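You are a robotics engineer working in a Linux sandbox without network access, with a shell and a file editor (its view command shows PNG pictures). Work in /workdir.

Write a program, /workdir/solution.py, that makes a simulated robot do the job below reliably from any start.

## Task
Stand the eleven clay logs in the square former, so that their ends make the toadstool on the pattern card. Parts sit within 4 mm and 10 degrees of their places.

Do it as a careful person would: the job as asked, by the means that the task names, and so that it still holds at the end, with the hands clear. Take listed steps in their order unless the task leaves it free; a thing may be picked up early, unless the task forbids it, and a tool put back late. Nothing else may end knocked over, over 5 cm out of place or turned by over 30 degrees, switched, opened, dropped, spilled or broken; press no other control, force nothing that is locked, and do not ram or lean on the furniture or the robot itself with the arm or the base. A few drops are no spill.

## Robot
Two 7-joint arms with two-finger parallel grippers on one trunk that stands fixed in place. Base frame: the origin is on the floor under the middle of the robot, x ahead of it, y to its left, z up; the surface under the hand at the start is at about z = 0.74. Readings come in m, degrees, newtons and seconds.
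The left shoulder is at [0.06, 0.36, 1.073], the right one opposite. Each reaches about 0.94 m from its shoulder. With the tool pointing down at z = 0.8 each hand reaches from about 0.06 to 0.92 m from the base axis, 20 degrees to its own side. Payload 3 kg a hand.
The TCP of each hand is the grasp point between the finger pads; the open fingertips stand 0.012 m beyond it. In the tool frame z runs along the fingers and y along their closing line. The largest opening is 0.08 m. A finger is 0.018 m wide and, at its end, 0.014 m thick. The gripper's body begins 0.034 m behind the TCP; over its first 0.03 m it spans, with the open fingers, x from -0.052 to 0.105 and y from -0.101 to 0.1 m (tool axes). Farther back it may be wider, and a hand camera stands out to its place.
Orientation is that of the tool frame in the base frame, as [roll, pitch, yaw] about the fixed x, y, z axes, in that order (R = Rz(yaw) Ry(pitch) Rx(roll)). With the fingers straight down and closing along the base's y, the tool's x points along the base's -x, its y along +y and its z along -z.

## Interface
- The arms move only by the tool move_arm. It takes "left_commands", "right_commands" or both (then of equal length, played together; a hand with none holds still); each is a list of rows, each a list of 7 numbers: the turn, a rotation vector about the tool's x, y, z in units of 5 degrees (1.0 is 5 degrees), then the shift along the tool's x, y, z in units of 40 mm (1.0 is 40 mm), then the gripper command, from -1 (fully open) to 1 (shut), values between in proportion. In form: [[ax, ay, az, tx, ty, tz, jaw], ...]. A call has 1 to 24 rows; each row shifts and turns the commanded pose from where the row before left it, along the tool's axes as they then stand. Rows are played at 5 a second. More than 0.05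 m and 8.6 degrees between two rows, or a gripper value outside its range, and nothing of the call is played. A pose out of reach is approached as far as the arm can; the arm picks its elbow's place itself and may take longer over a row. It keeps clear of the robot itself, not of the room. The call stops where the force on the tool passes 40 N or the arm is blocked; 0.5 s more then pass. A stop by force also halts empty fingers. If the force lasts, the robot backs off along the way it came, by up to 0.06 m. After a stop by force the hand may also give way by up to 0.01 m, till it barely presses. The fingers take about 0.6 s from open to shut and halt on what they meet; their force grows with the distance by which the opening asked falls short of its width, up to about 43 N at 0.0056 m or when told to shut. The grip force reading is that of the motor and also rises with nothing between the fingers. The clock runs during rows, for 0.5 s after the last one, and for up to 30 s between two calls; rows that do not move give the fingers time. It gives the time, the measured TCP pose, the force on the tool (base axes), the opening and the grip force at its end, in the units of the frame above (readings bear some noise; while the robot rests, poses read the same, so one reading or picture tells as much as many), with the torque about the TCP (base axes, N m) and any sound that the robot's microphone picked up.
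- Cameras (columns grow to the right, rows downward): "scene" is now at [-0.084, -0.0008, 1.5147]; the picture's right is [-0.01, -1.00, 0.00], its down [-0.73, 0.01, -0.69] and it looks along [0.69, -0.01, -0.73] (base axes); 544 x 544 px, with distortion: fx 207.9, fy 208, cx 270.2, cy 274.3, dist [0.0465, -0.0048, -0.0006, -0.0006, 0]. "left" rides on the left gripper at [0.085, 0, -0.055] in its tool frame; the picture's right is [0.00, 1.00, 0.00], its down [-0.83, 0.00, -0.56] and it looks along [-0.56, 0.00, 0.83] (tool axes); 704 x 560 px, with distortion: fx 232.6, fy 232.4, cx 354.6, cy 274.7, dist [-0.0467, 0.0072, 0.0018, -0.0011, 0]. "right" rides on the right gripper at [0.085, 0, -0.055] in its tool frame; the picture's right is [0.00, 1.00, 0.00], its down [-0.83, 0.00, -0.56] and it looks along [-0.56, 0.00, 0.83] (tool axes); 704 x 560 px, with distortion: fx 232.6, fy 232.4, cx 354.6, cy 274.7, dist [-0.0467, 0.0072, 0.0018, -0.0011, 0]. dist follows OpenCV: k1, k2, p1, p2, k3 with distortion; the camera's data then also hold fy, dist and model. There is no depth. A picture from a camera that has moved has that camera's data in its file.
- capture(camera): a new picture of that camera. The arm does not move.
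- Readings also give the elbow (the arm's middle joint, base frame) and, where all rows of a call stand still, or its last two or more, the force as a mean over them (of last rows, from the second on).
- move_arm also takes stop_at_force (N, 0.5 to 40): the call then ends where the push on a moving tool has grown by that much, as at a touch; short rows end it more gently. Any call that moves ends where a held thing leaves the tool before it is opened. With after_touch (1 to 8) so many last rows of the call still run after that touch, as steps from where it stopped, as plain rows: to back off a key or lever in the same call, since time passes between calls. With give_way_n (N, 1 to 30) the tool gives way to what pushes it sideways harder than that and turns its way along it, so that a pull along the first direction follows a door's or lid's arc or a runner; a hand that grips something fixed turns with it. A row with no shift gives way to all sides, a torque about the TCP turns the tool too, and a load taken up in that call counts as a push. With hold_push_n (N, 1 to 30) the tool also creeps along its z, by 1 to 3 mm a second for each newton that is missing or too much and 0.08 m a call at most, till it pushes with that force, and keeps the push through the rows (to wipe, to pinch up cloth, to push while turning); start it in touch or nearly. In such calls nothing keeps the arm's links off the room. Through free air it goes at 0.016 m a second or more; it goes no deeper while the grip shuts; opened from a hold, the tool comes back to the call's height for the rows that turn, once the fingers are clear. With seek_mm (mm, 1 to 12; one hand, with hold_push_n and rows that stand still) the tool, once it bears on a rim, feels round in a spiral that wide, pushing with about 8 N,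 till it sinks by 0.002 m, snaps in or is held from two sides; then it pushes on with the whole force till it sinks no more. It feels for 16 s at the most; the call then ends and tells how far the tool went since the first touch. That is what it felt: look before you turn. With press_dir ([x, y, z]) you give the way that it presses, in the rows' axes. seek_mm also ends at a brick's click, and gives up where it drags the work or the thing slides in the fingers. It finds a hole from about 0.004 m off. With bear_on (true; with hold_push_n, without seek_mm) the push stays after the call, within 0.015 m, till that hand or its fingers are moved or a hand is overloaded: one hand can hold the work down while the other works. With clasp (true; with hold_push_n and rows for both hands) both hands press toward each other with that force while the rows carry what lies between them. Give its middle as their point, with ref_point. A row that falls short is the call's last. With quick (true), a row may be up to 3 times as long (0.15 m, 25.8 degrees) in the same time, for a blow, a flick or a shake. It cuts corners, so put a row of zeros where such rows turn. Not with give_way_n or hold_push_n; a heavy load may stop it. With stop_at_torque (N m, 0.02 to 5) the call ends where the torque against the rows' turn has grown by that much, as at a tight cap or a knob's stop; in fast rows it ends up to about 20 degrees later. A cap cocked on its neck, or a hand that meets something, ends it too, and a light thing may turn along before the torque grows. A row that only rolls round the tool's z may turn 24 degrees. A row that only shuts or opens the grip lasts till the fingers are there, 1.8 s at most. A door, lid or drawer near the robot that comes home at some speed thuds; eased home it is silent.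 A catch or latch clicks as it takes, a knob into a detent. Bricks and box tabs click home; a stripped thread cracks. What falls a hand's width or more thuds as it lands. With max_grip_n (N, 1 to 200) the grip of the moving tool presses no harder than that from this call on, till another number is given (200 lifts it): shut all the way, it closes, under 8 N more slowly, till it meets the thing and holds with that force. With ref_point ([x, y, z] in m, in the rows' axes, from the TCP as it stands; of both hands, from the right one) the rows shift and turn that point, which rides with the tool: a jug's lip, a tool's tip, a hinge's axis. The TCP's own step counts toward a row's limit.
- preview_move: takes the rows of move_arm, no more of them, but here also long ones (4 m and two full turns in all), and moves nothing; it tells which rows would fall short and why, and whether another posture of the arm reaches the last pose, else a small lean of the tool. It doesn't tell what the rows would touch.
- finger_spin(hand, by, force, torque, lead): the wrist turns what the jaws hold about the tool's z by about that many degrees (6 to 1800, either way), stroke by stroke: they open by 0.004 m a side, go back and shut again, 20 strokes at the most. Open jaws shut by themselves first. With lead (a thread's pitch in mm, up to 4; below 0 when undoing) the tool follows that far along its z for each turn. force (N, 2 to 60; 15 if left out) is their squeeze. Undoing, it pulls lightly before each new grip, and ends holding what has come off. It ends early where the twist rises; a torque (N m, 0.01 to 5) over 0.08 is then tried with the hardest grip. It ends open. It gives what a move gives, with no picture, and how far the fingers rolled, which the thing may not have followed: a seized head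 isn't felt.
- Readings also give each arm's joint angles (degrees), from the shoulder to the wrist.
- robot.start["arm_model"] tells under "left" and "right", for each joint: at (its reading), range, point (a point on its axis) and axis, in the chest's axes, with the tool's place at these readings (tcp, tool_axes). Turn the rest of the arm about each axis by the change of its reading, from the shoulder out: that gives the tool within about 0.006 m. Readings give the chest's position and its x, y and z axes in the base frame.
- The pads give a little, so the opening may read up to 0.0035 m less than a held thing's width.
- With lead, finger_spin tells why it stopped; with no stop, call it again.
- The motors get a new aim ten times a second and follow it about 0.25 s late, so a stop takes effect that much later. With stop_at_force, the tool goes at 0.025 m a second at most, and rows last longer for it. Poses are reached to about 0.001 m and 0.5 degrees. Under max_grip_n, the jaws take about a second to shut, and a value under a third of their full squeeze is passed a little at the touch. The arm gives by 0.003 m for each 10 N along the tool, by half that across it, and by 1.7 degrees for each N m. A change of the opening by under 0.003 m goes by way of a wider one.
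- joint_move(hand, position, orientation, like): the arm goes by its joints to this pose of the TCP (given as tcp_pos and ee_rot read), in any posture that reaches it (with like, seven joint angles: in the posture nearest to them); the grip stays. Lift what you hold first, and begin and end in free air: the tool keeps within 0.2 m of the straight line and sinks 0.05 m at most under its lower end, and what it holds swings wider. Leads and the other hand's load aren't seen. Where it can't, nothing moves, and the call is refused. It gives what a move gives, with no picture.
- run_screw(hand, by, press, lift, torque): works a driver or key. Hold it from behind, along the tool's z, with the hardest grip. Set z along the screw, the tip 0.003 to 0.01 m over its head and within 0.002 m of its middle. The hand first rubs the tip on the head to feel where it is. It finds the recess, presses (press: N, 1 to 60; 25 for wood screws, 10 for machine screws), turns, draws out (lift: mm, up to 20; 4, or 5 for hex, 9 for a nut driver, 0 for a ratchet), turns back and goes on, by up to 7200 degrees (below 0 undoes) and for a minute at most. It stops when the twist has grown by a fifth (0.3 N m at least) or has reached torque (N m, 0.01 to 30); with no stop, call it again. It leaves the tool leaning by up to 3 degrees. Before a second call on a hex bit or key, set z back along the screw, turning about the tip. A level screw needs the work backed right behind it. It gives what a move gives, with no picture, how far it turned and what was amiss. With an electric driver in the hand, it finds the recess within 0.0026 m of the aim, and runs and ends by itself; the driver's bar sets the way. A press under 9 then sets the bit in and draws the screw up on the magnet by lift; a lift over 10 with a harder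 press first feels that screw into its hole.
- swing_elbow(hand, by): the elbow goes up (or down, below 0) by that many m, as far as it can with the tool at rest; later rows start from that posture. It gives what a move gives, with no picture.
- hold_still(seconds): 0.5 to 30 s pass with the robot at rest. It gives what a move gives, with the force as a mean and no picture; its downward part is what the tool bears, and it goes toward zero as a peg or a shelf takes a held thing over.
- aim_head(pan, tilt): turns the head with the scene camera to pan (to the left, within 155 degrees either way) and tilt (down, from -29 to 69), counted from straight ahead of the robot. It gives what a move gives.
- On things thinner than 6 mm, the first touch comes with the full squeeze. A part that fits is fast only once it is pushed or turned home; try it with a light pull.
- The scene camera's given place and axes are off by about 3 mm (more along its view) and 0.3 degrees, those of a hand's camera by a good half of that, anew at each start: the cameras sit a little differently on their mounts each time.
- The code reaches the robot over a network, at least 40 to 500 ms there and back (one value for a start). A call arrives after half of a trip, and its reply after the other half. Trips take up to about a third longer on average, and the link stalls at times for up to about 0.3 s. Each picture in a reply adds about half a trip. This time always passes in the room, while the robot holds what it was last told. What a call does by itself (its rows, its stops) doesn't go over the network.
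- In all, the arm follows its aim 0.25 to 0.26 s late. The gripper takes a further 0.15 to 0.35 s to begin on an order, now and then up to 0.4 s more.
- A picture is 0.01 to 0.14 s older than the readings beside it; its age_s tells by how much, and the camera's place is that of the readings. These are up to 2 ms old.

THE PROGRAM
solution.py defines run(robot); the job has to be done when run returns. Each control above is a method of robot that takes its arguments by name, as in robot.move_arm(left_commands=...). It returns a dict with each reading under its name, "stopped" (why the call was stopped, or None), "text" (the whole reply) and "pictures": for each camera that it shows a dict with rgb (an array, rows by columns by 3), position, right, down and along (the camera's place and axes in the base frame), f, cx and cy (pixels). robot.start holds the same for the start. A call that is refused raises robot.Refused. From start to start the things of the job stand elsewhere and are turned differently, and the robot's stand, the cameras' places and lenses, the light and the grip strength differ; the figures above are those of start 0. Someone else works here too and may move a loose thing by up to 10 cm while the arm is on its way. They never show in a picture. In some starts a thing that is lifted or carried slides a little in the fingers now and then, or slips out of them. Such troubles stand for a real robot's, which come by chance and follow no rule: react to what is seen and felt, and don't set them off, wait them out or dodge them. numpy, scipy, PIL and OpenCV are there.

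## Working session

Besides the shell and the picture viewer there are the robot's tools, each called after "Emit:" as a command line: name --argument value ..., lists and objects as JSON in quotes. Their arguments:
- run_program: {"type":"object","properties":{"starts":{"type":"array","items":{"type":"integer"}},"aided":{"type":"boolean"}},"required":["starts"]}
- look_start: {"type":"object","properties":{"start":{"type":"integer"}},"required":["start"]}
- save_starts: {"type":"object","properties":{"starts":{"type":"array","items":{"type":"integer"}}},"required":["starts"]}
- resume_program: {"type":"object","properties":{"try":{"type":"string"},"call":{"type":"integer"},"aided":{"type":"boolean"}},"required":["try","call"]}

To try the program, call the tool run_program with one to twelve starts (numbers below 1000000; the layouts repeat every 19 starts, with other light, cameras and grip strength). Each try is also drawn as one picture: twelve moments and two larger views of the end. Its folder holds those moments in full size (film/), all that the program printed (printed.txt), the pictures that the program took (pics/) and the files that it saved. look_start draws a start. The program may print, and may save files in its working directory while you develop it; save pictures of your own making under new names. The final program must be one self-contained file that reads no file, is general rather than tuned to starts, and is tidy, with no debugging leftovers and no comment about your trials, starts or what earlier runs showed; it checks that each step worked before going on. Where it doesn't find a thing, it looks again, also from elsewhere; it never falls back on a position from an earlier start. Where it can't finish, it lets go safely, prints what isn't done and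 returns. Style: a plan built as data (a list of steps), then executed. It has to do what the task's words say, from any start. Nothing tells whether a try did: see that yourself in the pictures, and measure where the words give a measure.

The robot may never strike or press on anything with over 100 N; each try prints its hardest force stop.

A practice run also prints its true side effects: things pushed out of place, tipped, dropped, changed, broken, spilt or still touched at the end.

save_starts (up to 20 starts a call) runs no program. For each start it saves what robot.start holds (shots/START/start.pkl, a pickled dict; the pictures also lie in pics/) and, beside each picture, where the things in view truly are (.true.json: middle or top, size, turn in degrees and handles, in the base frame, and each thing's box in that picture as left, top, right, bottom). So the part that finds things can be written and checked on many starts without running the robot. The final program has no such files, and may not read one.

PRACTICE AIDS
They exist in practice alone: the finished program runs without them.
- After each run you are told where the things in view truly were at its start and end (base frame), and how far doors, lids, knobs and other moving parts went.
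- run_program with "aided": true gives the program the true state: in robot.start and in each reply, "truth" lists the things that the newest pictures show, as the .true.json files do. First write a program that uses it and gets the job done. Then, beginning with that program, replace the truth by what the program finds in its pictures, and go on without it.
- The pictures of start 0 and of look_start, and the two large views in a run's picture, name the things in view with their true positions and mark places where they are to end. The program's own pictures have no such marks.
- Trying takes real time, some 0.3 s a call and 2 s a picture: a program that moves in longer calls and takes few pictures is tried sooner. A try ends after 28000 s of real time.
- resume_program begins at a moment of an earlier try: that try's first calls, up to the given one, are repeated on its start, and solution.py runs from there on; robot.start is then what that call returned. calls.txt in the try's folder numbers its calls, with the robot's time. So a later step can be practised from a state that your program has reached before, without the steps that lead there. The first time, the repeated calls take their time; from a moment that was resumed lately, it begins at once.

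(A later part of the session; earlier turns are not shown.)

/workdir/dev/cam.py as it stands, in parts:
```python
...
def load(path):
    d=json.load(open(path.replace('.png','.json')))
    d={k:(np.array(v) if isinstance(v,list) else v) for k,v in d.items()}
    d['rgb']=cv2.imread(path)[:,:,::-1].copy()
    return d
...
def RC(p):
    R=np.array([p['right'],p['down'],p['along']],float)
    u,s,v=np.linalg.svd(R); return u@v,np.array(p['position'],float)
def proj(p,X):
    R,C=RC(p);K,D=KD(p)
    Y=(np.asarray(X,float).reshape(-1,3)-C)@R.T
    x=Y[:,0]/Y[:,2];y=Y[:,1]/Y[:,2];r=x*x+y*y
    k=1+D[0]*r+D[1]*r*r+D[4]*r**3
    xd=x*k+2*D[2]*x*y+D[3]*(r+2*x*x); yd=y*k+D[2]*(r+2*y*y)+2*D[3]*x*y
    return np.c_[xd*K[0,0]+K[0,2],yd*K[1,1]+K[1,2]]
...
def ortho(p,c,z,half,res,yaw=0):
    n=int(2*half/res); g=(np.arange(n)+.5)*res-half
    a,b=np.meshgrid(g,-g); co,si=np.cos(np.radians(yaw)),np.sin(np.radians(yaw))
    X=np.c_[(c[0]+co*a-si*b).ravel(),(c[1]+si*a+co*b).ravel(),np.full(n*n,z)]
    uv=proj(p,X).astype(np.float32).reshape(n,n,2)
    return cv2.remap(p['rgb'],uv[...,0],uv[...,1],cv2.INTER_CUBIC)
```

View /workdir/v/a.png

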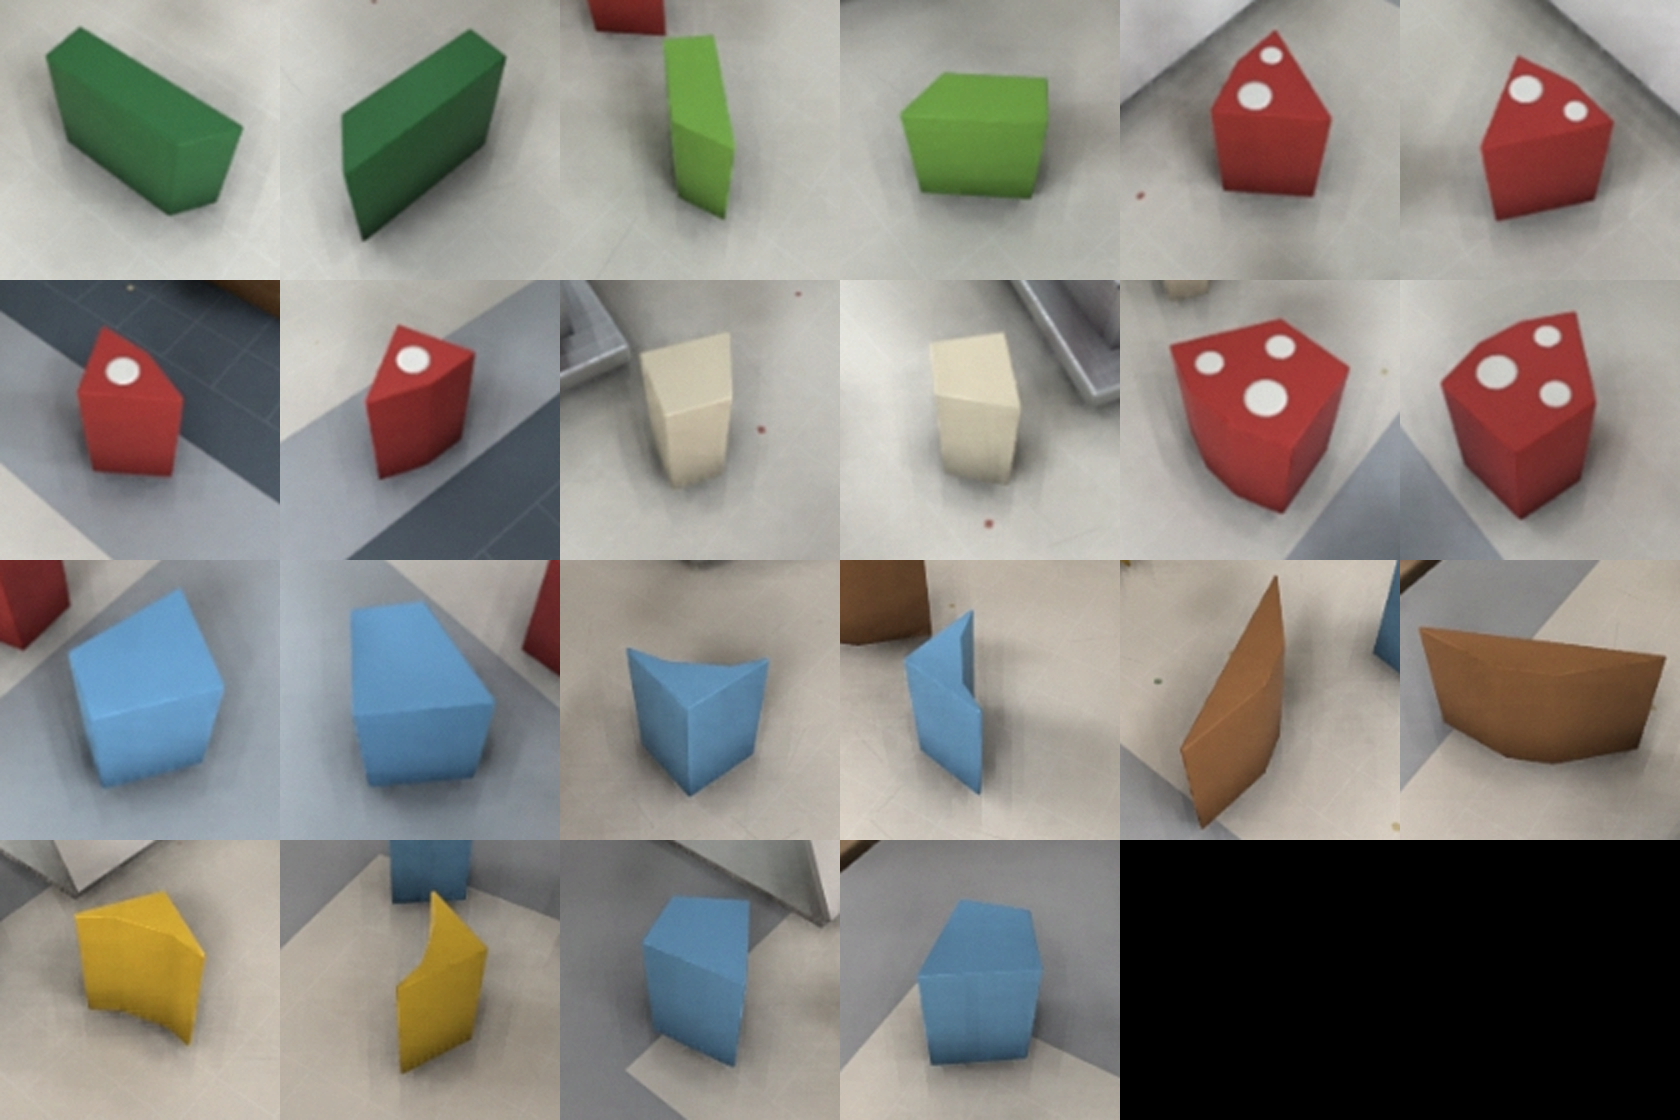

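View /workdir/v/b.png

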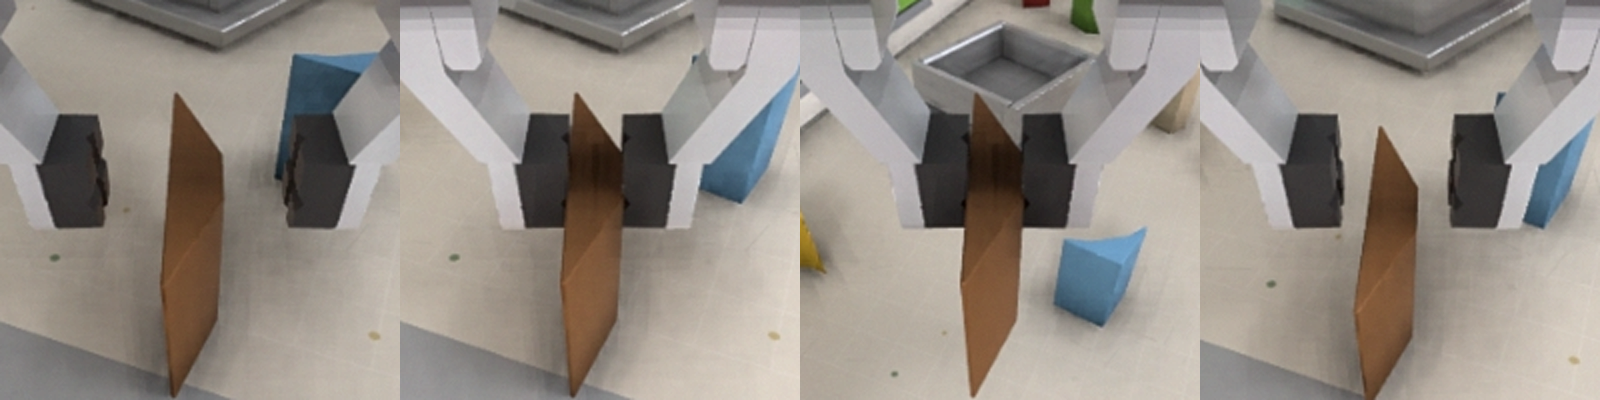

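```bash
cd /workdir; cat > dev/calib_shapes.py <<'E'
import sys,glob; sys.path.insert(0,'dev')
from cam import *
from scipy.spatial.transform import Rotation as Rot
from scipy.optimize import least_squares
from scipy.ndimage import map_coordinates, gaussian_filter1d
CELLS={'yellow':[(-36,36),(-36,7),(-30,20),(-19,31),(-7,36)],
'curved blue':[(36,36),(7,36),(19,31),(30,20),(36,7)],
'large red':[(-15,7),(6,7),(19,31),(7,36),(-7,36),(-19,31)],
'small red':[(-36,7),(-15,7),(-19,31),(-30,20)],
'medium red':[(6,7),(36,7),(30,20),(19,31)],
'brown':[(-36,7),(-9,-5),(6,-5),(36,7)],
'small blue':[(-36,-23),(-15,-23),(-9,-5),(-36,7)],
'cream':[(-15,-23),(7,-23),(6,-5),(-9,-5)],
'large blue':[(7,-23),(36,-23),(36,7),(6,-5)],
'dark green':[(-36,-36),(3,-36),(12,-23),(-36,-23)],
'light green':[(3,-36),(36,-36),(36,-23),(12,-23)]}
def inset(P,d):
    P=np.array(P,float); e=np.roll(P,-1,0)-P; e/=np.linalg.norm(e,axis=1)[:,None]; n=np.c_[-e[:,1],e[:,0]]; m=np.roll(n,1,0)
    return P+d*(n+m)/(1+(n*m).sum(1))[:,None]
if __name__=='__main__':
  for d in (0.4,0.5,0.6,0.7):
    print(d,[ (k,np.round(np.ptp(inset(v,d),axis=0),1).tolist()) for k,v in CELLS.items()])
  F=sorted(glob.glob('runs/004_start0/shot_*.pkl'))
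  names=['dark green','light green','medium red','small red','cream','large red','large blue','curved blue','brown','yellow','small blue']
  out=[]
  for i,f in enumerate(F[:22:2]):
    r,_=pickle.load(open(f,'rb')); p=list(r['pictures'].values())[0]
    t=[t for t in r['truth'] if t['name']==names[i]+' clay log'][0]
    o=np.clip(ortho(p,t['centre'],0.78,0.035,0.00025,t['yaw'])*1.6,0,255).astype(np.uint8)
    P=inset(CELLS[names[i]],.5); P-=(P.max(0)+P.min(0))/2
    cv2.polylines(o,[np.round((np.c_[P[:,0],-P[:,1]]*4+139.5)*16).astype(np.int32)],True,(0,0,0),1,cv2.LINE_AA,4)
    out.append(o[:,:,::-1])
  out.append(out[0]*0)
  cv2.imwrite('v/a.png',np.vstack([np.hstack(out[:6]),np.hstack(out[6:])]))
E
python3 dev/calib_shapes.py
```

```text
0.4 [('yellow', [26.6, 26.8]), ('curved blue', [26.6, 26.8]), ('large red', [37.0, 28.2]), ('small red', [19.9, 22.8]), ('medium red', [28.7, 22.9]), ('brown', [68.0, 11.2]), ('small blue', [26.1, 29.0]), ('cream', [21.0, 17.2]), ('large blue', [29.2, 29.0]), ('dark green', [46.8, 12.2]), ('light green', [31.8, 12.2])]
0.5 [('yellow', [26.0, 26.2]), ('curved blue', [26.0, 26.2]), ('large red', [36.7, 28.0]), ('small red', [19.6, 22.5]), ('medium red', [28.4, 22.7]), ('brown', [67.0, 11.0]), ('small blue', [25.9, 28.7]), ('cream', [20.8, 17.0]), ('large blue', [29.0, 28.8]), ('dark green', [46.5, 12.0]), ('light green', [31.5, 12.0])]
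0.6 [('yellow', [25.4, 25.7]), ('curved blue', [25.4, 25.7]), ('large red', [36.5, 27.8]), ('small red', [19.4, 22.2]), ('medium red', [28.1, 22.4]), ('brown', [66.1, 10.8]), ('small blue', [25.7, 28.5]), ('cream', [20.5, 16.8]), ('large blue', [28.8, 28.5]), ('dark green', [46.3, 11.8]), ('light green', [31.3, 11.8])]
0.7 [('yellow', [24.8, 25.1]), ('curved blue', [24.8, 25.1]), ('large red', [36.2, 27.6]), ('small red', [19.1, 21.8]), ('medium red', [27.7, 22.1]), ('brown', [65.1, 10.6]), ('small blue', [25.4, 28.2]), ('cream', [20.3, 16.6]), ('large blue', [28.6, 28.3]), ('dark green', [46.0, 11.6]), ('light green', [31.0, 11.6])]
```

View /workdir/v/a.png

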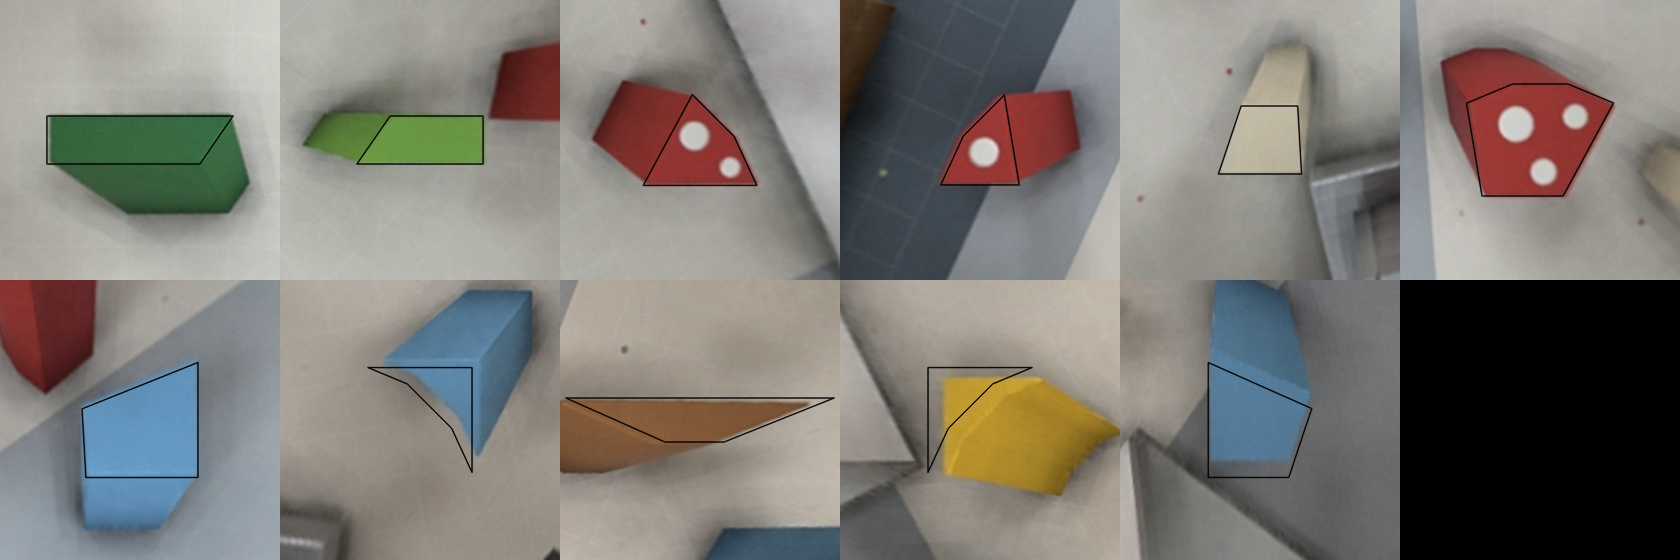

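```bash
mkdir -p /workdir/src; cd /workdir; cat > src/10_head.py <<'E'
"""Stand eleven clay logs in the square former so that their ends show the toadstool.

Lengths are in metres and angles in radians unless a name says otherwise. A pose is a 4 x 4 matrix.
"""
import itertools
import math
from dataclasses import dataclass, field

import cv2
import numpy as np
from scipy import ndimage
from scipy.spatial import ConvexHull
from scipy.spatial.transform import Rotation

MM = 0.001
DEG = math.pi / 180
HANDS = ("left", "right")
UP = np.array([0.0, 0.0, 1.0])
TABLE = 0.74

LOG_HEIGHT = 40 * MM
LOG_INSET = 0.5 * MM
LOG_TIP = 0.6 * MM
INNER, OUTER, FLANGE = 36 * MM, 42 * MM, 55 * MM
FLOOR, RIM, BEVEL = 6 * MM, 32 * MM, 1.5 * MM

# The cells of the card: colour, and corners in mm (anticlockwise, the cap towards +y).
CELLS = {
    "yellow": ("yellow", [(-36, 36), (-36, 7), (-30, 20), (-19, 31), (-7, 36)]),
    "curved blue": ("blue", [(36, 36), (7, 36), (19, 31), (30, 20), (36, 7)]),
    "large red": ("red", [(-15, 7), (6, 7), (19, 31), (7, 36), (-7, 36), (-19, 31)]),
    "small red": ("red", [(-36, 7), (-15, 7), (-19, 31), (-30, 20)]),
    "medium red": ("red", [(6, 7), (36, 7), (30, 20), (19, 31)]),
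    "brown": ("brown", [(-36, 7), (-9, -5), (6, -5), (36, 7)]),
    "small blue": ("blue", [(-36, -23), (-15, -23), (-9, -5), (-36, 7)]),
    "cream": ("cream", [(-15, -23), (7, -23), (6, -5), (-9, -5)]),
    "large blue": ("blue", [(7, -23), (36, -23), (36, 7), (6, -5)]),
    "dark green": ("dark green", [(-36, -36), (3, -36), (12, -23), (-36, -23)]),
    "light green": ("light green", [(3, -36), (36, -36), (36, -23), (12, -23)]),
}
E
cat > src/20_geom.py <<'E'


# ---------------------------------------------------------------- geometry

def pose_of(rotation=np.eye(3), position=(0, 0, 0)):
    pose = np.eye(4)
    pose[:3, :3], pose[:3, 3] = rotation, position
    return pose


def turn(vector):
    return Rotation.from_rotvec(vector).as_matrix()


def flat_pose(x, y, z, yaw):
    return pose_of(turn(UP * yaw), (x, y, z))


def shifted(pose, step):
    return pose_of(pose[:3, :3], pose[:3, 3] + step)


def inverse(pose):
    return pose_of(pose[:3, :3].T, -pose[:3, :3].T @ pose[:3, 3])


def apply(pose, points):
    return points @ pose[:3, :3].T + pose[:3, 3]


def yaw_of(pose):
    return math.atan2(pose[1, 0], pose[0, 0])


def lean_of(pose):
    return math.acos(np.clip(pose[2, 2], -1, 1))


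def wrap(angle, period=2 * math.pi):
    return (angle + period / 2) % period - period / 2


def unit(vectors):
    return vectors / np.maximum(np.linalg.norm(vectors, axis=-1, keepdims=True), 1e-12)


def difference(a, b):
    """The shift and the rotation vector that take pose a to pose b, in the outer axes."""
    return b[:3, 3] - a[:3, 3], Rotation.from_matrix(b[:3, :3] @ a[:3, :3].T).as_rotvec()


def outward_normals(polygon):
    sides = unit(np.roll(polygon, -1, 0) - polygon)
    return np.c_[sides[:, 1], -sides[:, 0]]


def log_outline(cell):
    """A log is a little smaller than its cell, and its sharpest corners are blunt."""
    after = outward_normals(cell)
    before = np.roll(after, 1, 0)
    corners = cell - LOG_INSET * (after + before) / (1 + (after * before).sum(1))[:, None]
    outline = []
    for i, corner in enumerate(corners):
        back, on = unit(corners[i - 1] - corner), unit(corners[(i + 1) % len(corners)] - corner)
        gape = np.linalg.norm(back - on)
        outline += [corner + back * LOG_TIP / gape, corner + on * LOG_TIP / gape] if gape < 0.5 else [corner]
    return np.array(outline)


def convex_pieces(polygon):
    if cv2.isContourConvex(np.float32(polygon / MM)):
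        return [polygon]
    return [polygon[[0, i, i + 1]] for i in range(1, len(polygon) - 1)]


def prism(polygon, low, high):
    return np.array([(x, y, z) for z in (low, high) for x, y in polygon])


def box(xs, ys, zs):
    return np.array(list(itertools.product(xs, ys, zs)), float)


def square(half):
    return half * np.array([(-1, -1), (1, -1), (1, 1), (-1, 1)], float)


class Solid:
    """Convex pieces, with points along the edges that a camera can make out."""

    def __init__(self, pieces, edges=(), spacing=1.2 * MM):
        self.pieces = pieces
        self.corners = np.vstack(pieces)
        self.planes = [np.unique(ConvexHull(piece).equations.round(7), axis=0) for piece in pieces]
        rows = [np.r_[a + (b - a) * share, unit(b - a), one, other, label]
                for label, (a, b, one, other) in enumerate(edges)
                for count in [int(np.linalg.norm(b - a) / spacing)]
                for share in (np.arange(1, count) / max(count, 1))]
        rows = np.array(rows).reshape(-1, 13)
        self.points, self.tangents, self.face, self.other_face = (rows[:, i:i + 3] for i in (0, 3, 6, 9))
        self.labels = rows[:, 12].astype(int)

    def hides(self, pose, eye, points, margin):
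        """Which of the points lie behind this solid, grown by the margin, as seen from the eye."""
        back = inverse(pose)
        eye, points = apply(back, eye), apply(back, points)
        hidden = np.zeros(len(points), bool)
        for planes in self.planes:
            start = planes[:, :3] @ eye + planes[:, 3] - margin
            rate = (points - eye) @ planes[:, :3].T
            share = -start / np.where(np.abs(rate) < 1e-12, 1e-12, rate)
            enters = np.where(rate <= -1e-12, share, 0).max(1)
            hidden |= enters < np.where(rate > -1e-12, share, 1).min(1).clip(max=1)
        return hidden


def ring_edges(polygon, z, cap, sides=None):
    normals = np.c_[outward_normals(polygon), np.zeros(len(polygon))] if sides is None else sides
    ring = prism(polygon, z, z)[:len(polygon)]
    return [(ring[i], ring[(i + 1) % len(ring)], cap, normals[i]) for i in range(len(ring))]


def prism_edges(polygon, low, high):
    normals = np.c_[outward_normals(polygon), np.zeros(len(polygon))]
    upright = [(np.r_[corner, low], np.r_[corner, high], normals[i - 1], normals[i]) for i, corner in enumerate(polygon)]
    return ring_edges(polygon, high, UP) + ring_edges(polygon, low, -UP) + upright


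class LogShape(Solid):
    """A log's frame has the axes of the card, and its origin at the centre of the foot."""

    def __init__(self, name):
        self.name, self.colour = name, CELLS[name][0]
        outline = log_outline(np.array(CELLS[name][1]) * MM)
        moments = cv2.moments(np.float32(outline / MM))
        self.home = np.array([moments["m10"], moments["m01"]]) / moments["m00"] * MM
        self.outline = outline - self.home
        self.flat_pieces = convex_pieces(self.outline)
        super().__init__([prism(piece, 0, LOG_HEIGHT) for piece in self.flat_pieces],
                         prism_edges(self.outline, 0, LOG_HEIGHT))


def former_shape():
    """The former's frame has its origin under its middle."""
    wall = box((-OUTER, OUTER), (INNER, OUTER), (FLOOR, RIM - BEVEL))
    wall = np.vstack([wall, box((-OUTER, OUTER), (INNER + BEVEL, OUTER), (RIM,))])
    walls = [wall @ turn(UP * k * math.pi / 2).T for k in range(4)]
    inward = -np.c_[outward_normals(square(1)), np.zeros(4)]
    edges = (prism_edges(square(FLANGE), 0, FLOOR)[:8] + ring_edges(square(OUTER), RIM, UP)
             + prism_edges(square(OUTER), FLOOR, RIM)[8:] + ring_edges(square(INNER + BEVEL), RIM, UP, inward))
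    return Solid(walls + [prism(square(FLANGE), 0, FLOOR)], edges, 2 * MM)


def hand_shape(opening):
    """The fingers and the palm in the tool frame."""
    pieces = [box((-52 * MM, 60 * MM), (-101 * MM, 101 * MM), (-64 * MM, -34 * MM))]
    for side in (-1, 1):
        def across(*offsets):
            return [side * (opening / 2 + offset * MM) for offset in offsets]
        pieces.append(box((-9 * MM, 9 * MM), across(0, 14), (-10 * MM, 12 * MM)))
        pieces.append(np.vstack([box((-9 * MM, 9 * MM), across(9, 16), (-2 * MM,)),
                                 box((-11 * MM, 11 * MM), across(14, 40), (-34 * MM,))]))
    return Solid(pieces)


SHAPES = {name: LogShape(name) for name in CELLS}
FORMER = former_shape()
E
cat > dev/ov.py <<'E'
import sys,glob; sys.path.insert(0,'dev')
from cam import *
exec(open('src/10_head.py').read()+open('src/20_geom.py').read())
F=sorted(glob.glob('runs/004_start0/shot_*.pkl'))
out=[]
for f in [F[0],F[22],F[24]]:
    r,m=pickle.load(open(f,'rb')); h=list(r['pictures'])[0]; p=r['pictures'][h]
    T=pose_of(Rotation.from_euler('xyz',m[h+'_ee_rot'],degrees=True).as_matrix(),m[h+'_tcp_pos'])
    R,C=RC(p); print(h,np.round(apply(inverse(T),C)*1000,2),np.round(R@T[:3,:3],4))
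    p=dict(p); p['position']=apply(T,np.array([.085,0,-.055]))
    im=np.clip(cv2.resize(p['rgb'],None,fx=3,fy=3,interpolation=cv2.INTER_CUBIC)*1.5,0,255).astype(np.uint8)
    for pc in hand_shape(m[h+'_grip_width']).pieces:
        uv=(proj(p,apply(T,pc))+.5)*3-.5
        cv2.polylines(im,[cv2.convexHull(np.int32(uv))],True,(255,0,0),1)
    out.append(im[310*3:480*3,100*3:610*3,::-1])
cv2.imwrite('v/a.png',np.vstack(out))
E
python3 dev/ov.py
```

```text
right [ 84.68  -0.55 -54.75] [[ 4.200e-03  1.000e+00  2.300e-03]
 [-8.275e-01  4.800e-03 -5.614e-01]
 [-5.614e-01  5.000e-04  8.275e-01]]
left [ 85.21  -0.22 -54.  ] [[ 1.700e-03  1.000e+00  2.300e-03]
 [-8.271e-01  2.700e-03 -5.621e-01]
 [-5.621e-01 -9.000e-04  8.271e-01]]
left [ 84.78   0.15 -54.5 ] [[ 2.800e-03  1.000e+00  2.000e-04]
 [-8.269e-01  2.400e-03 -5.624e-01]
 [-5.624e-01  1.400e-03  8.269e-01]]
```

View /workdir/v/a.png

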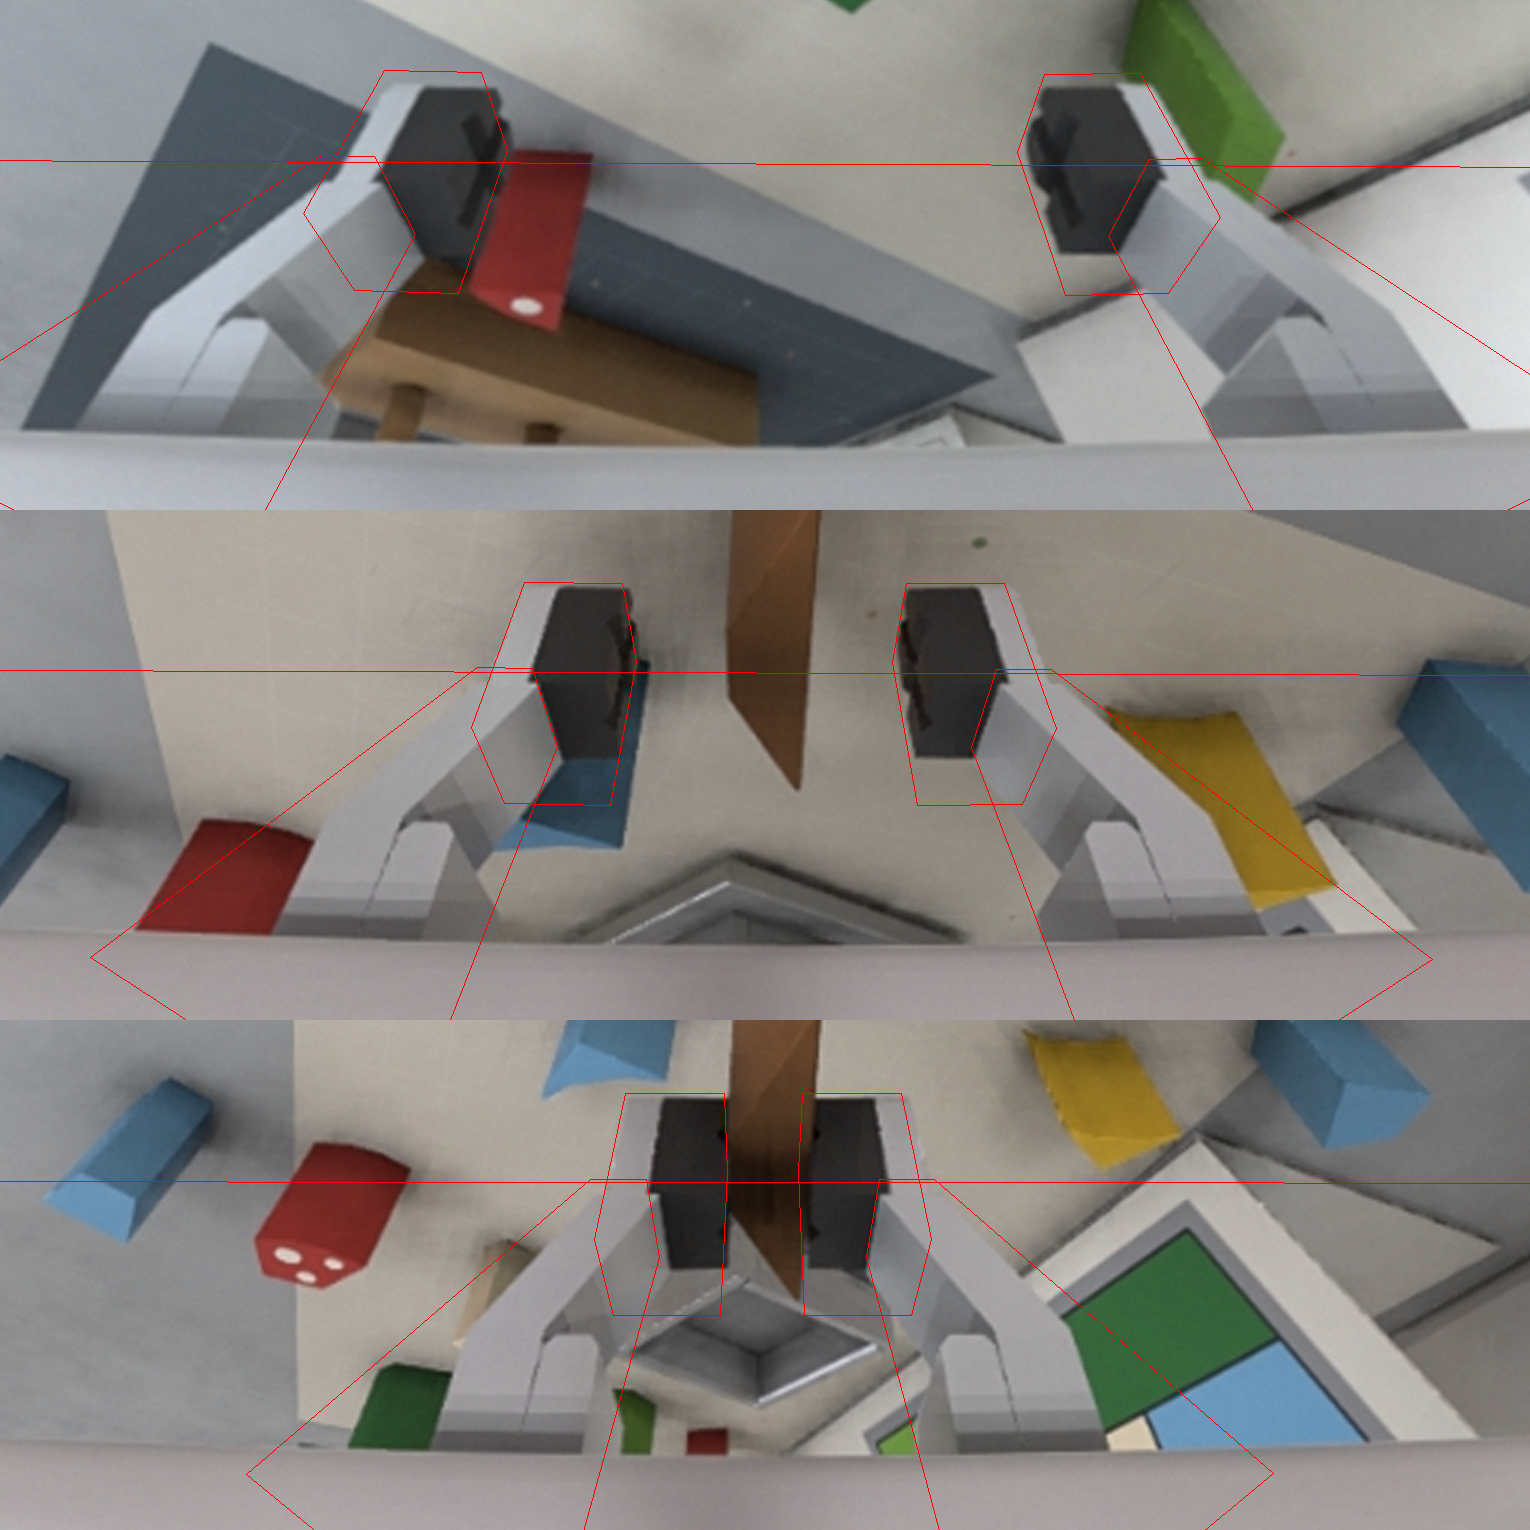

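```bash
cd /workdir; python3 - <<'E'
s=open('src/20_geom.py').read()
old=s[s.index('def hand_shape'):s.index('SHAPES =')]
new='''def hand_shape(opening):
    """The fingers and the palm in the tool frame, as far as the hand's own camera sees them."""
    pieces = [box((-30 * MM, 24 * MM), (-150 * MM, 150 * MM), (-90 * MM, -34 * MM))]
    for side in (-1, 1):
        def across(*offsets):
            return [side * (opening / 2 + offset * MM) for offset in offsets]
        pieces.append(box((-8.7 * MM, 8.7 * MM), across(0, 14), (-6 * MM, 11.5 * MM)))
        pieces.append(np.vstack([box((-9 * MM, 9 * MM), across(9, 16), (-4 * MM,)),
                                 box((-11 * MM, 11 * MM), across(15, 30), (-24 * MM, -34 * MM))]))
    return Solid(pieces)


'''
open('src/20_geom.py','w').write(s.replace(old,new))
E
cat > src/30_view.py <<'E'


# ---------------------------------------------------------------- pictures and model fitting

OPPONENT = np.float32([[0.33, 0.33, 0.33], [0.8, -0.8, 0.0], [0.4, 0.4, -0.8]])


def camera_pose(picture):
    left, _, right = np.linalg.svd(np.array([picture["right"], picture["down"], picture["along"]], float).T)
    return pose_of(left @ right, picture["position"])


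class Mount:
    """Where a hand's camera is said to sit on the tool, and where it is found to sit."""

    def __init__(self, stated):
        self.stated, self.pose = stated, stated.copy()


class View:
    def __init__(self, picture, hand, mount, opening):
        self.hand, self.mount = hand, mount
        self.tool = camera_pose(picture) @ inverse(mount.stated)
        self.fingers = hand_shape(opening)
        self.rgb = np.asarray(picture["rgb"], np.uint8)
        self.focal = np.array([picture["f"], picture.get("fy", picture["f"])])
        self.centre = np.array([picture["cx"], picture["cy"]])
        self.dist = np.array(picture.get("dist", np.zeros(5)), float)
        self.size = np.array(self.rgb.shape[1::-1])

    @property
    def camera(self):
        return self.tool @ self.mount.pose

    @property
    def eye(self):
        return self.camera[:3, 3]

    def project(self, points):
        """Pixels of points; those behind or far beside the camera land far outside the picture."""
        local = apply(inverse(self.camera), points)
        depth = np.maximum(local[..., 2], 1e-4)
        x, y = local[..., 0] / depth, local[..., 1] / depth
        k1, k2, p1, p2, k3 = self.dist
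        r2 = np.minimum(x * x + y * y, 5.0)
        radial = 1 + r2 * (k1 + r2 * (k2 + r2 * k3))
        cx, cy = x.clip(-2.3, 2.3), y.clip(-2.3, 2.3)
        bent = np.stack([x * radial + 2 * p1 * cx * cy + p2 * (r2 + 2 * cx * cx),
                         y * radial + 2 * p2 * cx * cy + p1 * (r2 + 2 * cy * cy)], -1)
        return (bent * self.focal + self.centre).clip(-5000, 5000)

    def rays(self, pixels):
        matrix = np.array([[self.focal[0], 0, self.centre[0]], [0, self.focal[1], self.centre[1]], [0, 0, 1]])
        flat = cv2.undistortPointsIter(np.float64(pixels).reshape(-1, 1, 2), matrix, self.dist, None, None, (1, 20, 0))
        return np.c_[flat[:, 0], np.ones(len(flat))] @ self.camera[:3, :3].T

    def on_level(self, pixels, z):
        rays = self.rays(pixels)
        return self.eye + rays * ((z - self.eye[2]) / np.minimum(rays[:, 2], -1e-3))[:, None]

    def inside(self, pixels, border=4):
        return ((pixels > border) & (pixels < self.size - 1 - border)).all(-1)

    def sample(self, pixels, image=None):
        """Colours at a two-dimensional array of pixels."""
        pixels = np.float32(pixels)
        image = np.float32(self.rgb) if image is None else image
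        return cv2.remap(image, pixels[..., 0], pixels[..., 1], cv2.INTER_LINEAR, borderMode=cv2.BORDER_REPLICATE)


@dataclass(eq=False)
class Thing:
    """A solid at a pose: in the base frame, or in the tool frame of the hand that holds it."""
    shape: Solid
    pose: np.ndarray
    held: bool = False
    score: float = 0.0

    def seen_from(self, view):
        return view.tool @ self.pose if self.held else self.pose

    def moved(self, pose):
        return Thing(self.shape, pose, self.held)


@dataclass
class Marks:
    """Points on a thing's edges as one view should show them."""
    points: np.ndarray
    pixels: np.ndarray
    normals: np.ndarray
    rim: np.ndarray
    labels: np.ndarray

    def only(self, keep):
        return Marks(*(values[keep] for values in vars(self).values()))


def visible_marks(view, thing, others):
    shape, pose, eye = thing.shape, thing.seen_from(view), view.eye
    sight = unit(apply(inverse(pose), eye) - shape.points)
    one, other = (sight * shape.face).sum(1), (sight * shape.other_face).sum(1)
    points = apply(pose, shape.points)
    pixels = view.project(points)
    keep = np.flatnonzero((np.maximum(one, other) > 0.02) & view.inside(pixels))
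    blockers = [(shape, pose, -0.15 * MM)] * (len(shape.pieces) > 1) + [(view.fingers, view.tool, 0.6 * MM)]
    blockers += [(item.shape, item.seen_from(view), 0.2 * MM) for item in others if item.shape is not shape]
    for solid, where, margin in blockers:
        if len(keep):
            keep = keep[~solid.hides(where, eye, points[keep], margin)]
    points, pixels, one, other = points[keep], pixels[keep], one[keep], other[keep]
    along = view.project(points + shape.tangents[keep] @ pose[:3, :3].T * 0.1 * MM) - pixels
    normals = unit(along)[:, ::-1] * (1, -1)
    outward = view.project(points + (shape.face + shape.other_face)[keep] @ pose[:3, :3].T * 0.1 * MM) - pixels
    normals *= np.where((normals * outward).sum(1) < 0, -1, 1)[:, None]
    marks = Marks(shape.points[keep], pixels, normals, np.minimum(one, other) < 0.02, shape.labels[keep])
    return marks.only(np.linalg.norm(along, axis=1) > 0.02)


def measure_edges(view, marks, reach):
    """For each mark, the offset in pixels to the clearest edge across it, and that edge's contrast."""
    offsets = np.arange(-reach - 2, reach + 2.01, 0.5)
    lines = marks.pixels[:, None] + marks.normals[:, None] * offsets[None, :, None]
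    along = (marks.normals[:, ::-1] * (1, -1))[:, None]
    image = np.float32(view.rgb)
    profile = sum(view.sample(lines + along * step, image) for step in (-1, 0, 1)) / 3
    slope = ndimage.gaussian_filter1d(profile @ OPPONENT.T, 1.0, axis=1, order=1) * 2
    contrast = np.linalg.norm(slope, axis=2)
    peaks = (contrast >= np.roll(contrast, 1, 1)) & (contrast >= np.roll(contrast, -1, 1)) & (np.abs(offsets) <= reach)
    best = (contrast * peaks * np.exp(-0.5 * (offsets / reach) ** 2)).argmax(1).clip(1, len(offsets) - 2)
    rows = np.arange(len(best))
    low, top, high = (contrast[rows, best + k] for k in (-1, 0, 1))
    fine = (0.5 * (high - low) / np.maximum(2 * top - low - high, 1e-6)).clip(-0.5, 0.5)
    return offsets[best] + 0.5 * fine, top * peaks[rows, best]
E
cat > dev/calib2.py <<'E'
import sys,glob,pickle; sys.path.insert(0,'dev')
exec(open('src/10_head.py').read()+open('src/20_geom.py').read()+open('src/30_view.py').read())
from scipy.optimize import least_squares
st=pickle.load(open('shots/0/start.pkl','rb'))
def tool(m,h): return pose_of(Rotation.from_euler('xyz',m[h+'_ee_rot'],degrees=True).as_matrix(),m[h+'_tcp_pos'])
M={h:Mount(inverse(tool(st,h))@camera_pose(st['pictures'][h])) for h in HANDS}
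V=[];T={}
for f in sorted(glob.glob('runs/004_start0/shot_*.pkl'))[:22]:
    r,m=pickle.load(open(f,'rb')); h=list(r['pictures'])[0]
    V.append(View(r['pictures'][h],h,M[h],m[h+'_grip_width']))
    for t in r['truth']: T[t['name']]=t
things=[]
for n,s in SHAPES.items():
    t=T[n+' clay log']; mid=(s.outline.max(0)+s.outline.min(0))/2
    P=flat_pose(*t['centre'][:2],TABLE,t['yaw']*DEG)@flat_pose(-mid[0],-mid[1],0,0); things.append(Thing(s,P))
t=T['square cane former']; things.append(Thing(FORMER,flat_pose(*t['centre'][:2],TABLE,t['yaw']*DEG)))
P0=[t.pose.copy() for t in things]
x=np.zeros(12+3*12)
def setx(x):
    for i,h in enumerate(HANDS): M[h].pose=M[h].stated@pose_of(turn(x[6*i+3:6*i+6]*1e-3),x[6*i:6*i+3]*1e-3)
    for i,t in enumerate(things): t.pose=P0[i]@flat_pose(x[12+3*i]*1e-3,x[13+3*i]*1e-3,0,x[14+3*i]*DEG)
for reach in (10,7,4,2.5,1.5,1.5):
    O=[]
    for v in V:
        for t in things:
            if np.linalg.norm(v.eye-t.pose[:3,3])>0.2: continue
            k=visible_marks(v,t,things)
            if len(k.points)<5: continue
            d,c=measure_edges(v,k,reach)
            O.append((v,t,k,k.pixels+k.normals*d[:,None],c))
    def res(x):
        setx(x)
        return np.concatenate([((v.project(apply(t.pose,k.points))-u)*k.normals).sum(1)*np.minimum(c/10,1)*(k.rim|(reach<3))*(1 if t.shape is not FORMER else .1) for v,t,k,u,c in O])
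    x=least_squares(res,x,loss='cauchy',f_scale=reach/5,max_nfev=6,diff_step=None).x; r=res(x); print(reach,np.median(np.abs(r[r!=0])),np.round(x[:12],2))
print(np.round(x[12:].reshape(-1,3),2))
for t in things:
    L=[];
    for v,tt,k,u,c in O:
        if tt is t:
            d=((u-v.project(apply(t.pose,k.points)))*k.normals).sum(1); mm=np.linalg.norm(v.eye-t.pose[:3,3])/232*1000
            L.append(np.c_[k.labels,k.rim,d,c,np.full(len(d),mm)])
    L=np.vstack(L); n=getattr(t.shape,'name','former')
    print(n,' '.join(f"{l}:{np.median(L[s,2]):+.2f}/{np.median(L[s,3]):.0f}" for l in range(40) for s in [(L[:,0]==l)&(L[:,1]==1)] if s.sum()>8),'| crease',' '.join(f"{l}:{np.median(L[s,2]):+.2f}/{np.median(L[s,3]):.0f}" for l in range(40) for s in [(L[:,0]==l)&(L[:,1]==0)] if s.sum()>8))
pickle.dump(({h:M[h].pose for h in HANDS},[t.pose for t in things]),open('dev/c2.pkl','wb'))
out=[]
for v in V:
    t=things[-1]; k=visible_marks(v,t,things)
    if len(k.points)>300 and np.linalg.norm(v.eye-t.pose[:3,3])<0.25:
        c=np.int32(k.pixels.mean(0)); im=cv2.copyMakeBorder(v.rgb,100,100,100,100,0)[c[1]+40:c[1]+160,c[0]:c[0]+200]
        im=np.clip(cv2.resize(im,None,fx=4,fy=4,interpolation=cv2.INTER_CUBIC)*1.5,0,255).astype(np.uint8)
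        for u in (k.pixels-c+[100,60]+.5)*4-.5: cv2.circle(im,tuple(np.int32(u*16)),12,(255,0,0),-1,cv2.LINE_AA,4)
        out.append(im[::-1,::-1,::-1])
print(len(out)); cv2.imwrite('v/a.png',np.hstack(out[:2]))
E
time python3 dev/calib2.py
```

```text
10 0.24757333047029978 [-0.76  1.95 -1.45 -1.63  0.75 -0.05 -0.57 -0.51 -1.4  -3.6  -2.67  1.98]
7 0.230252732186676 [-0.77  1.96 -1.46 -1.64  0.75  0.06 -0.52 -0.52 -1.4  -3.49 -3.2   2.03]
4 0.2150992802339774 [-0.73  1.96 -1.44 -1.64  0.59  0.08 -0.49 -0.5  -1.39 -3.29 -3.41  2.01]
2.5 0.20749909249733967 [-0.62  2.03 -1.43 -1.18 -0.06  0.09 -0.47 -0.49 -1.37 -3.17 -3.69  1.85]
1.5 0.18143640255725055 [-0.52  1.95 -1.43 -1.57 -0.5  -0.04 -0.43 -0.46 -1.34 -2.9  -3.9   1.83]
1.5 0.17889321295316635 [-0.5   1.94 -1.43 -1.65 -0.54 -0.02 -0.42 -0.45 -1.33 -2.85 -3.95  1.83]
[[-0.02  0.37 -0.58]
 [ 0.29  0.41 -0.6 ]
 [-0.06 -0.68 -0.32]
 [-0.9   0.96  0.57]
 [ 0.3  -0.74 -0.4 ]
 [-0.14 -0.09 -0.55]
 [-0.06  0.37  0.34]
 [-0.72  0.35  0.06]
 [ 0.8   0.67  0.36]
 [ 0.98  1.12  0.05]
 [ 0.49 -1.07 -1.  ]
 [-0.85  0.78  1.3 ]]
yellow 0:+0.38/18 3:+0.26/18 4:+0.07/17 6:-0.06/18 9:-0.46/13 10:-0.58/10 11:-0.49/11 13:+0.39/11 14:+0.74/11 15:+0.45/15 16:+0.11/15 19:-0.15/14 20:+0.22/16 | crease 2:+0.42/7 3:+0.16/5 4:-0.34/6 6:+0.39/2 16:+1.24/15 17:-0.12/1 18:-0.48/1 19:+0.54/16 20:+0.52/14
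curved blue 2:+0.16/13 3:-0.07/13 4:-0.14/17 6:+0.04/14 7:-0.02/13 13:-0.10/10 14:-0.03/14 15:+0.78/12 16:+1.03/12 18:+0.06/14 19:+0.02/18 20:-0.05/19 | crease 0:+0.79/3 6:+0.48/8 14:+0.07/8 15:-2.83/0 20:+0.90/17
large red 0:-0.20/21 1:+0.03/23 2:-0.29/26 3:-0.11/23 4:-0.35/27 5:-0.08/23 6:-0.12/15 7:-0.25/7 8:-0.04/11 9:-0.31/17 10:-0.84/18 11:-0.02/18 12:+0.02/20 13:+0.03/14 14:-0.03/19 15:-0.06/14 17:-0.03/22 | crease 0:-0.05/5 1:-0.47/11 2:-2.74/0 3:+0.68/2 4:+0.22/2 5:+0.33/4 12:+0.48/2 13:-1.09/1 14:+0.62/3 15:-0.33/1 16:-0.24/1 17:-0.08/5
small red 0:-0.23/18 1:+0.23/23 2:+0.22/17 3:+0.20/17 5:-0.11/13 6:-0.21/16 7:-0.14/13 8:-0.61/14 9:-0.17/13 10:-0.20/17 | crease 1:+1.01/2 2:+0.33/7 3:+0.22/10 11:-0.16/2
medium red 0:-0.40/22 1:-0.21/21 2:-0.39/21 3:+0.26/23 4:+0.03/16 7:-0.21/18 8:-0.31/19 9:-0.35/15 11:-0.38/14 | crease 0:+0.31/2 3:+0.72/2 8:+0.57/2
brown 2:+0.26/19 3:-0.24/19 5:+0.09/19 7:-0.11/18 8:-0.12/19 9:-0.06/12 11:-0.01/12 12:-0.02/16 13:-0.04/15 15:+0.54/13 16:-0.19/25 17:+0.01/26 | crease 1:+0.81/3 2:+0.37/4 3:-0.01/4 5:-0.25/10 13:+0.79/11 14:-0.08/1 15:-0.00/1 16:+0.24/23 17:+0.60/4
small blue 0:+0.01/9 1:-0.18/9 2:-0.37/9 3:+0.20/11 6:+0.07/9 7:+0.09/11 8:+0.02/8 10:+0.05/7 11:-0.12/11 | crease 2:+0.54/4 3:-0.85/6 11:+0.04/7
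cream 0:+0.09/13 1:+0.03/12 2:+0.59/4 3:+0.22/8 5:-0.37/5 6:+0.18/3 7:-0.75/4 8:+0.11/5 9:+0.12/7 10:-0.00/6 11:+0.20/6 | crease 1:+0.38/8 2:+0.18/4 3:+0.44/4 10:+0.37/7 11:-0.16/3
large blue 0:+0.25/10 1:+0.29/11 2:+0.06/11 3:+0.28/10 4:-0.15/6 5:-0.01/7 6:-0.41/5 7:-0.63/7 8:-1.29/7 9:+0.13/9 10:-0.08/8 11:+0.31/15 | crease 0:+0.98/3 1:+0.22/7 2:+0.28/17 3:-0.41/7 8:+0.03/6 10:-0.15/7 11:+1.28/9
dark green 0:-0.02/23 1:+0.03/24 2:-0.40/26 3:-0.15/24 4:-0.06/18 5:-0.21/19 6:-0.12/12 7:-0.15/11 8:-0.12/23 9:+0.15/27 10:-0.59/22 11:+0.01/21 | crease 0:+0.27/2 1:-0.96/2 2:-0.18/5 3:-0.11/10 8:-0.22/3 9:+0.13/1 11:+0.90/3
light green 0:-0.13/13 1:+0.46/14 2:-0.09/14 3:-0.23/17 4:+0.19/12 5:-0.14/7 6:-0.98/5 7:+0.29/11 8:-0.40/15 9:+0.18/9 10:-0.14/8 11:+0.36/10 | crease 0:+0.60/2 1:-0.40/11 2:-0.53/6 3:+0.93/2 8:-0.43/4 9:+0.12/7 11:-1.30/4
former 0:+0.05/1 1:-1.06/1 3:+0.42/14 5:-0.85/4 6:+0.08/4 7:-0.50/6 8:+0.12/8 9:+0.56/7 11:-1.16/2 12:+0.83/6 13:+1.55/5 14:-3.02/0 15:-0.95/3 18:-0.14/12 19:+0.26/14 | crease 1:-0.33/2 2:-3.00/0 3:-2.66/0 9:+0.35/1 10:-0.83/8 11:-0.27/11 16:-0.16/6 17:-1.03/4
6
real	0m26.500s
user	0m32.074s
sys	0m0.412s
```

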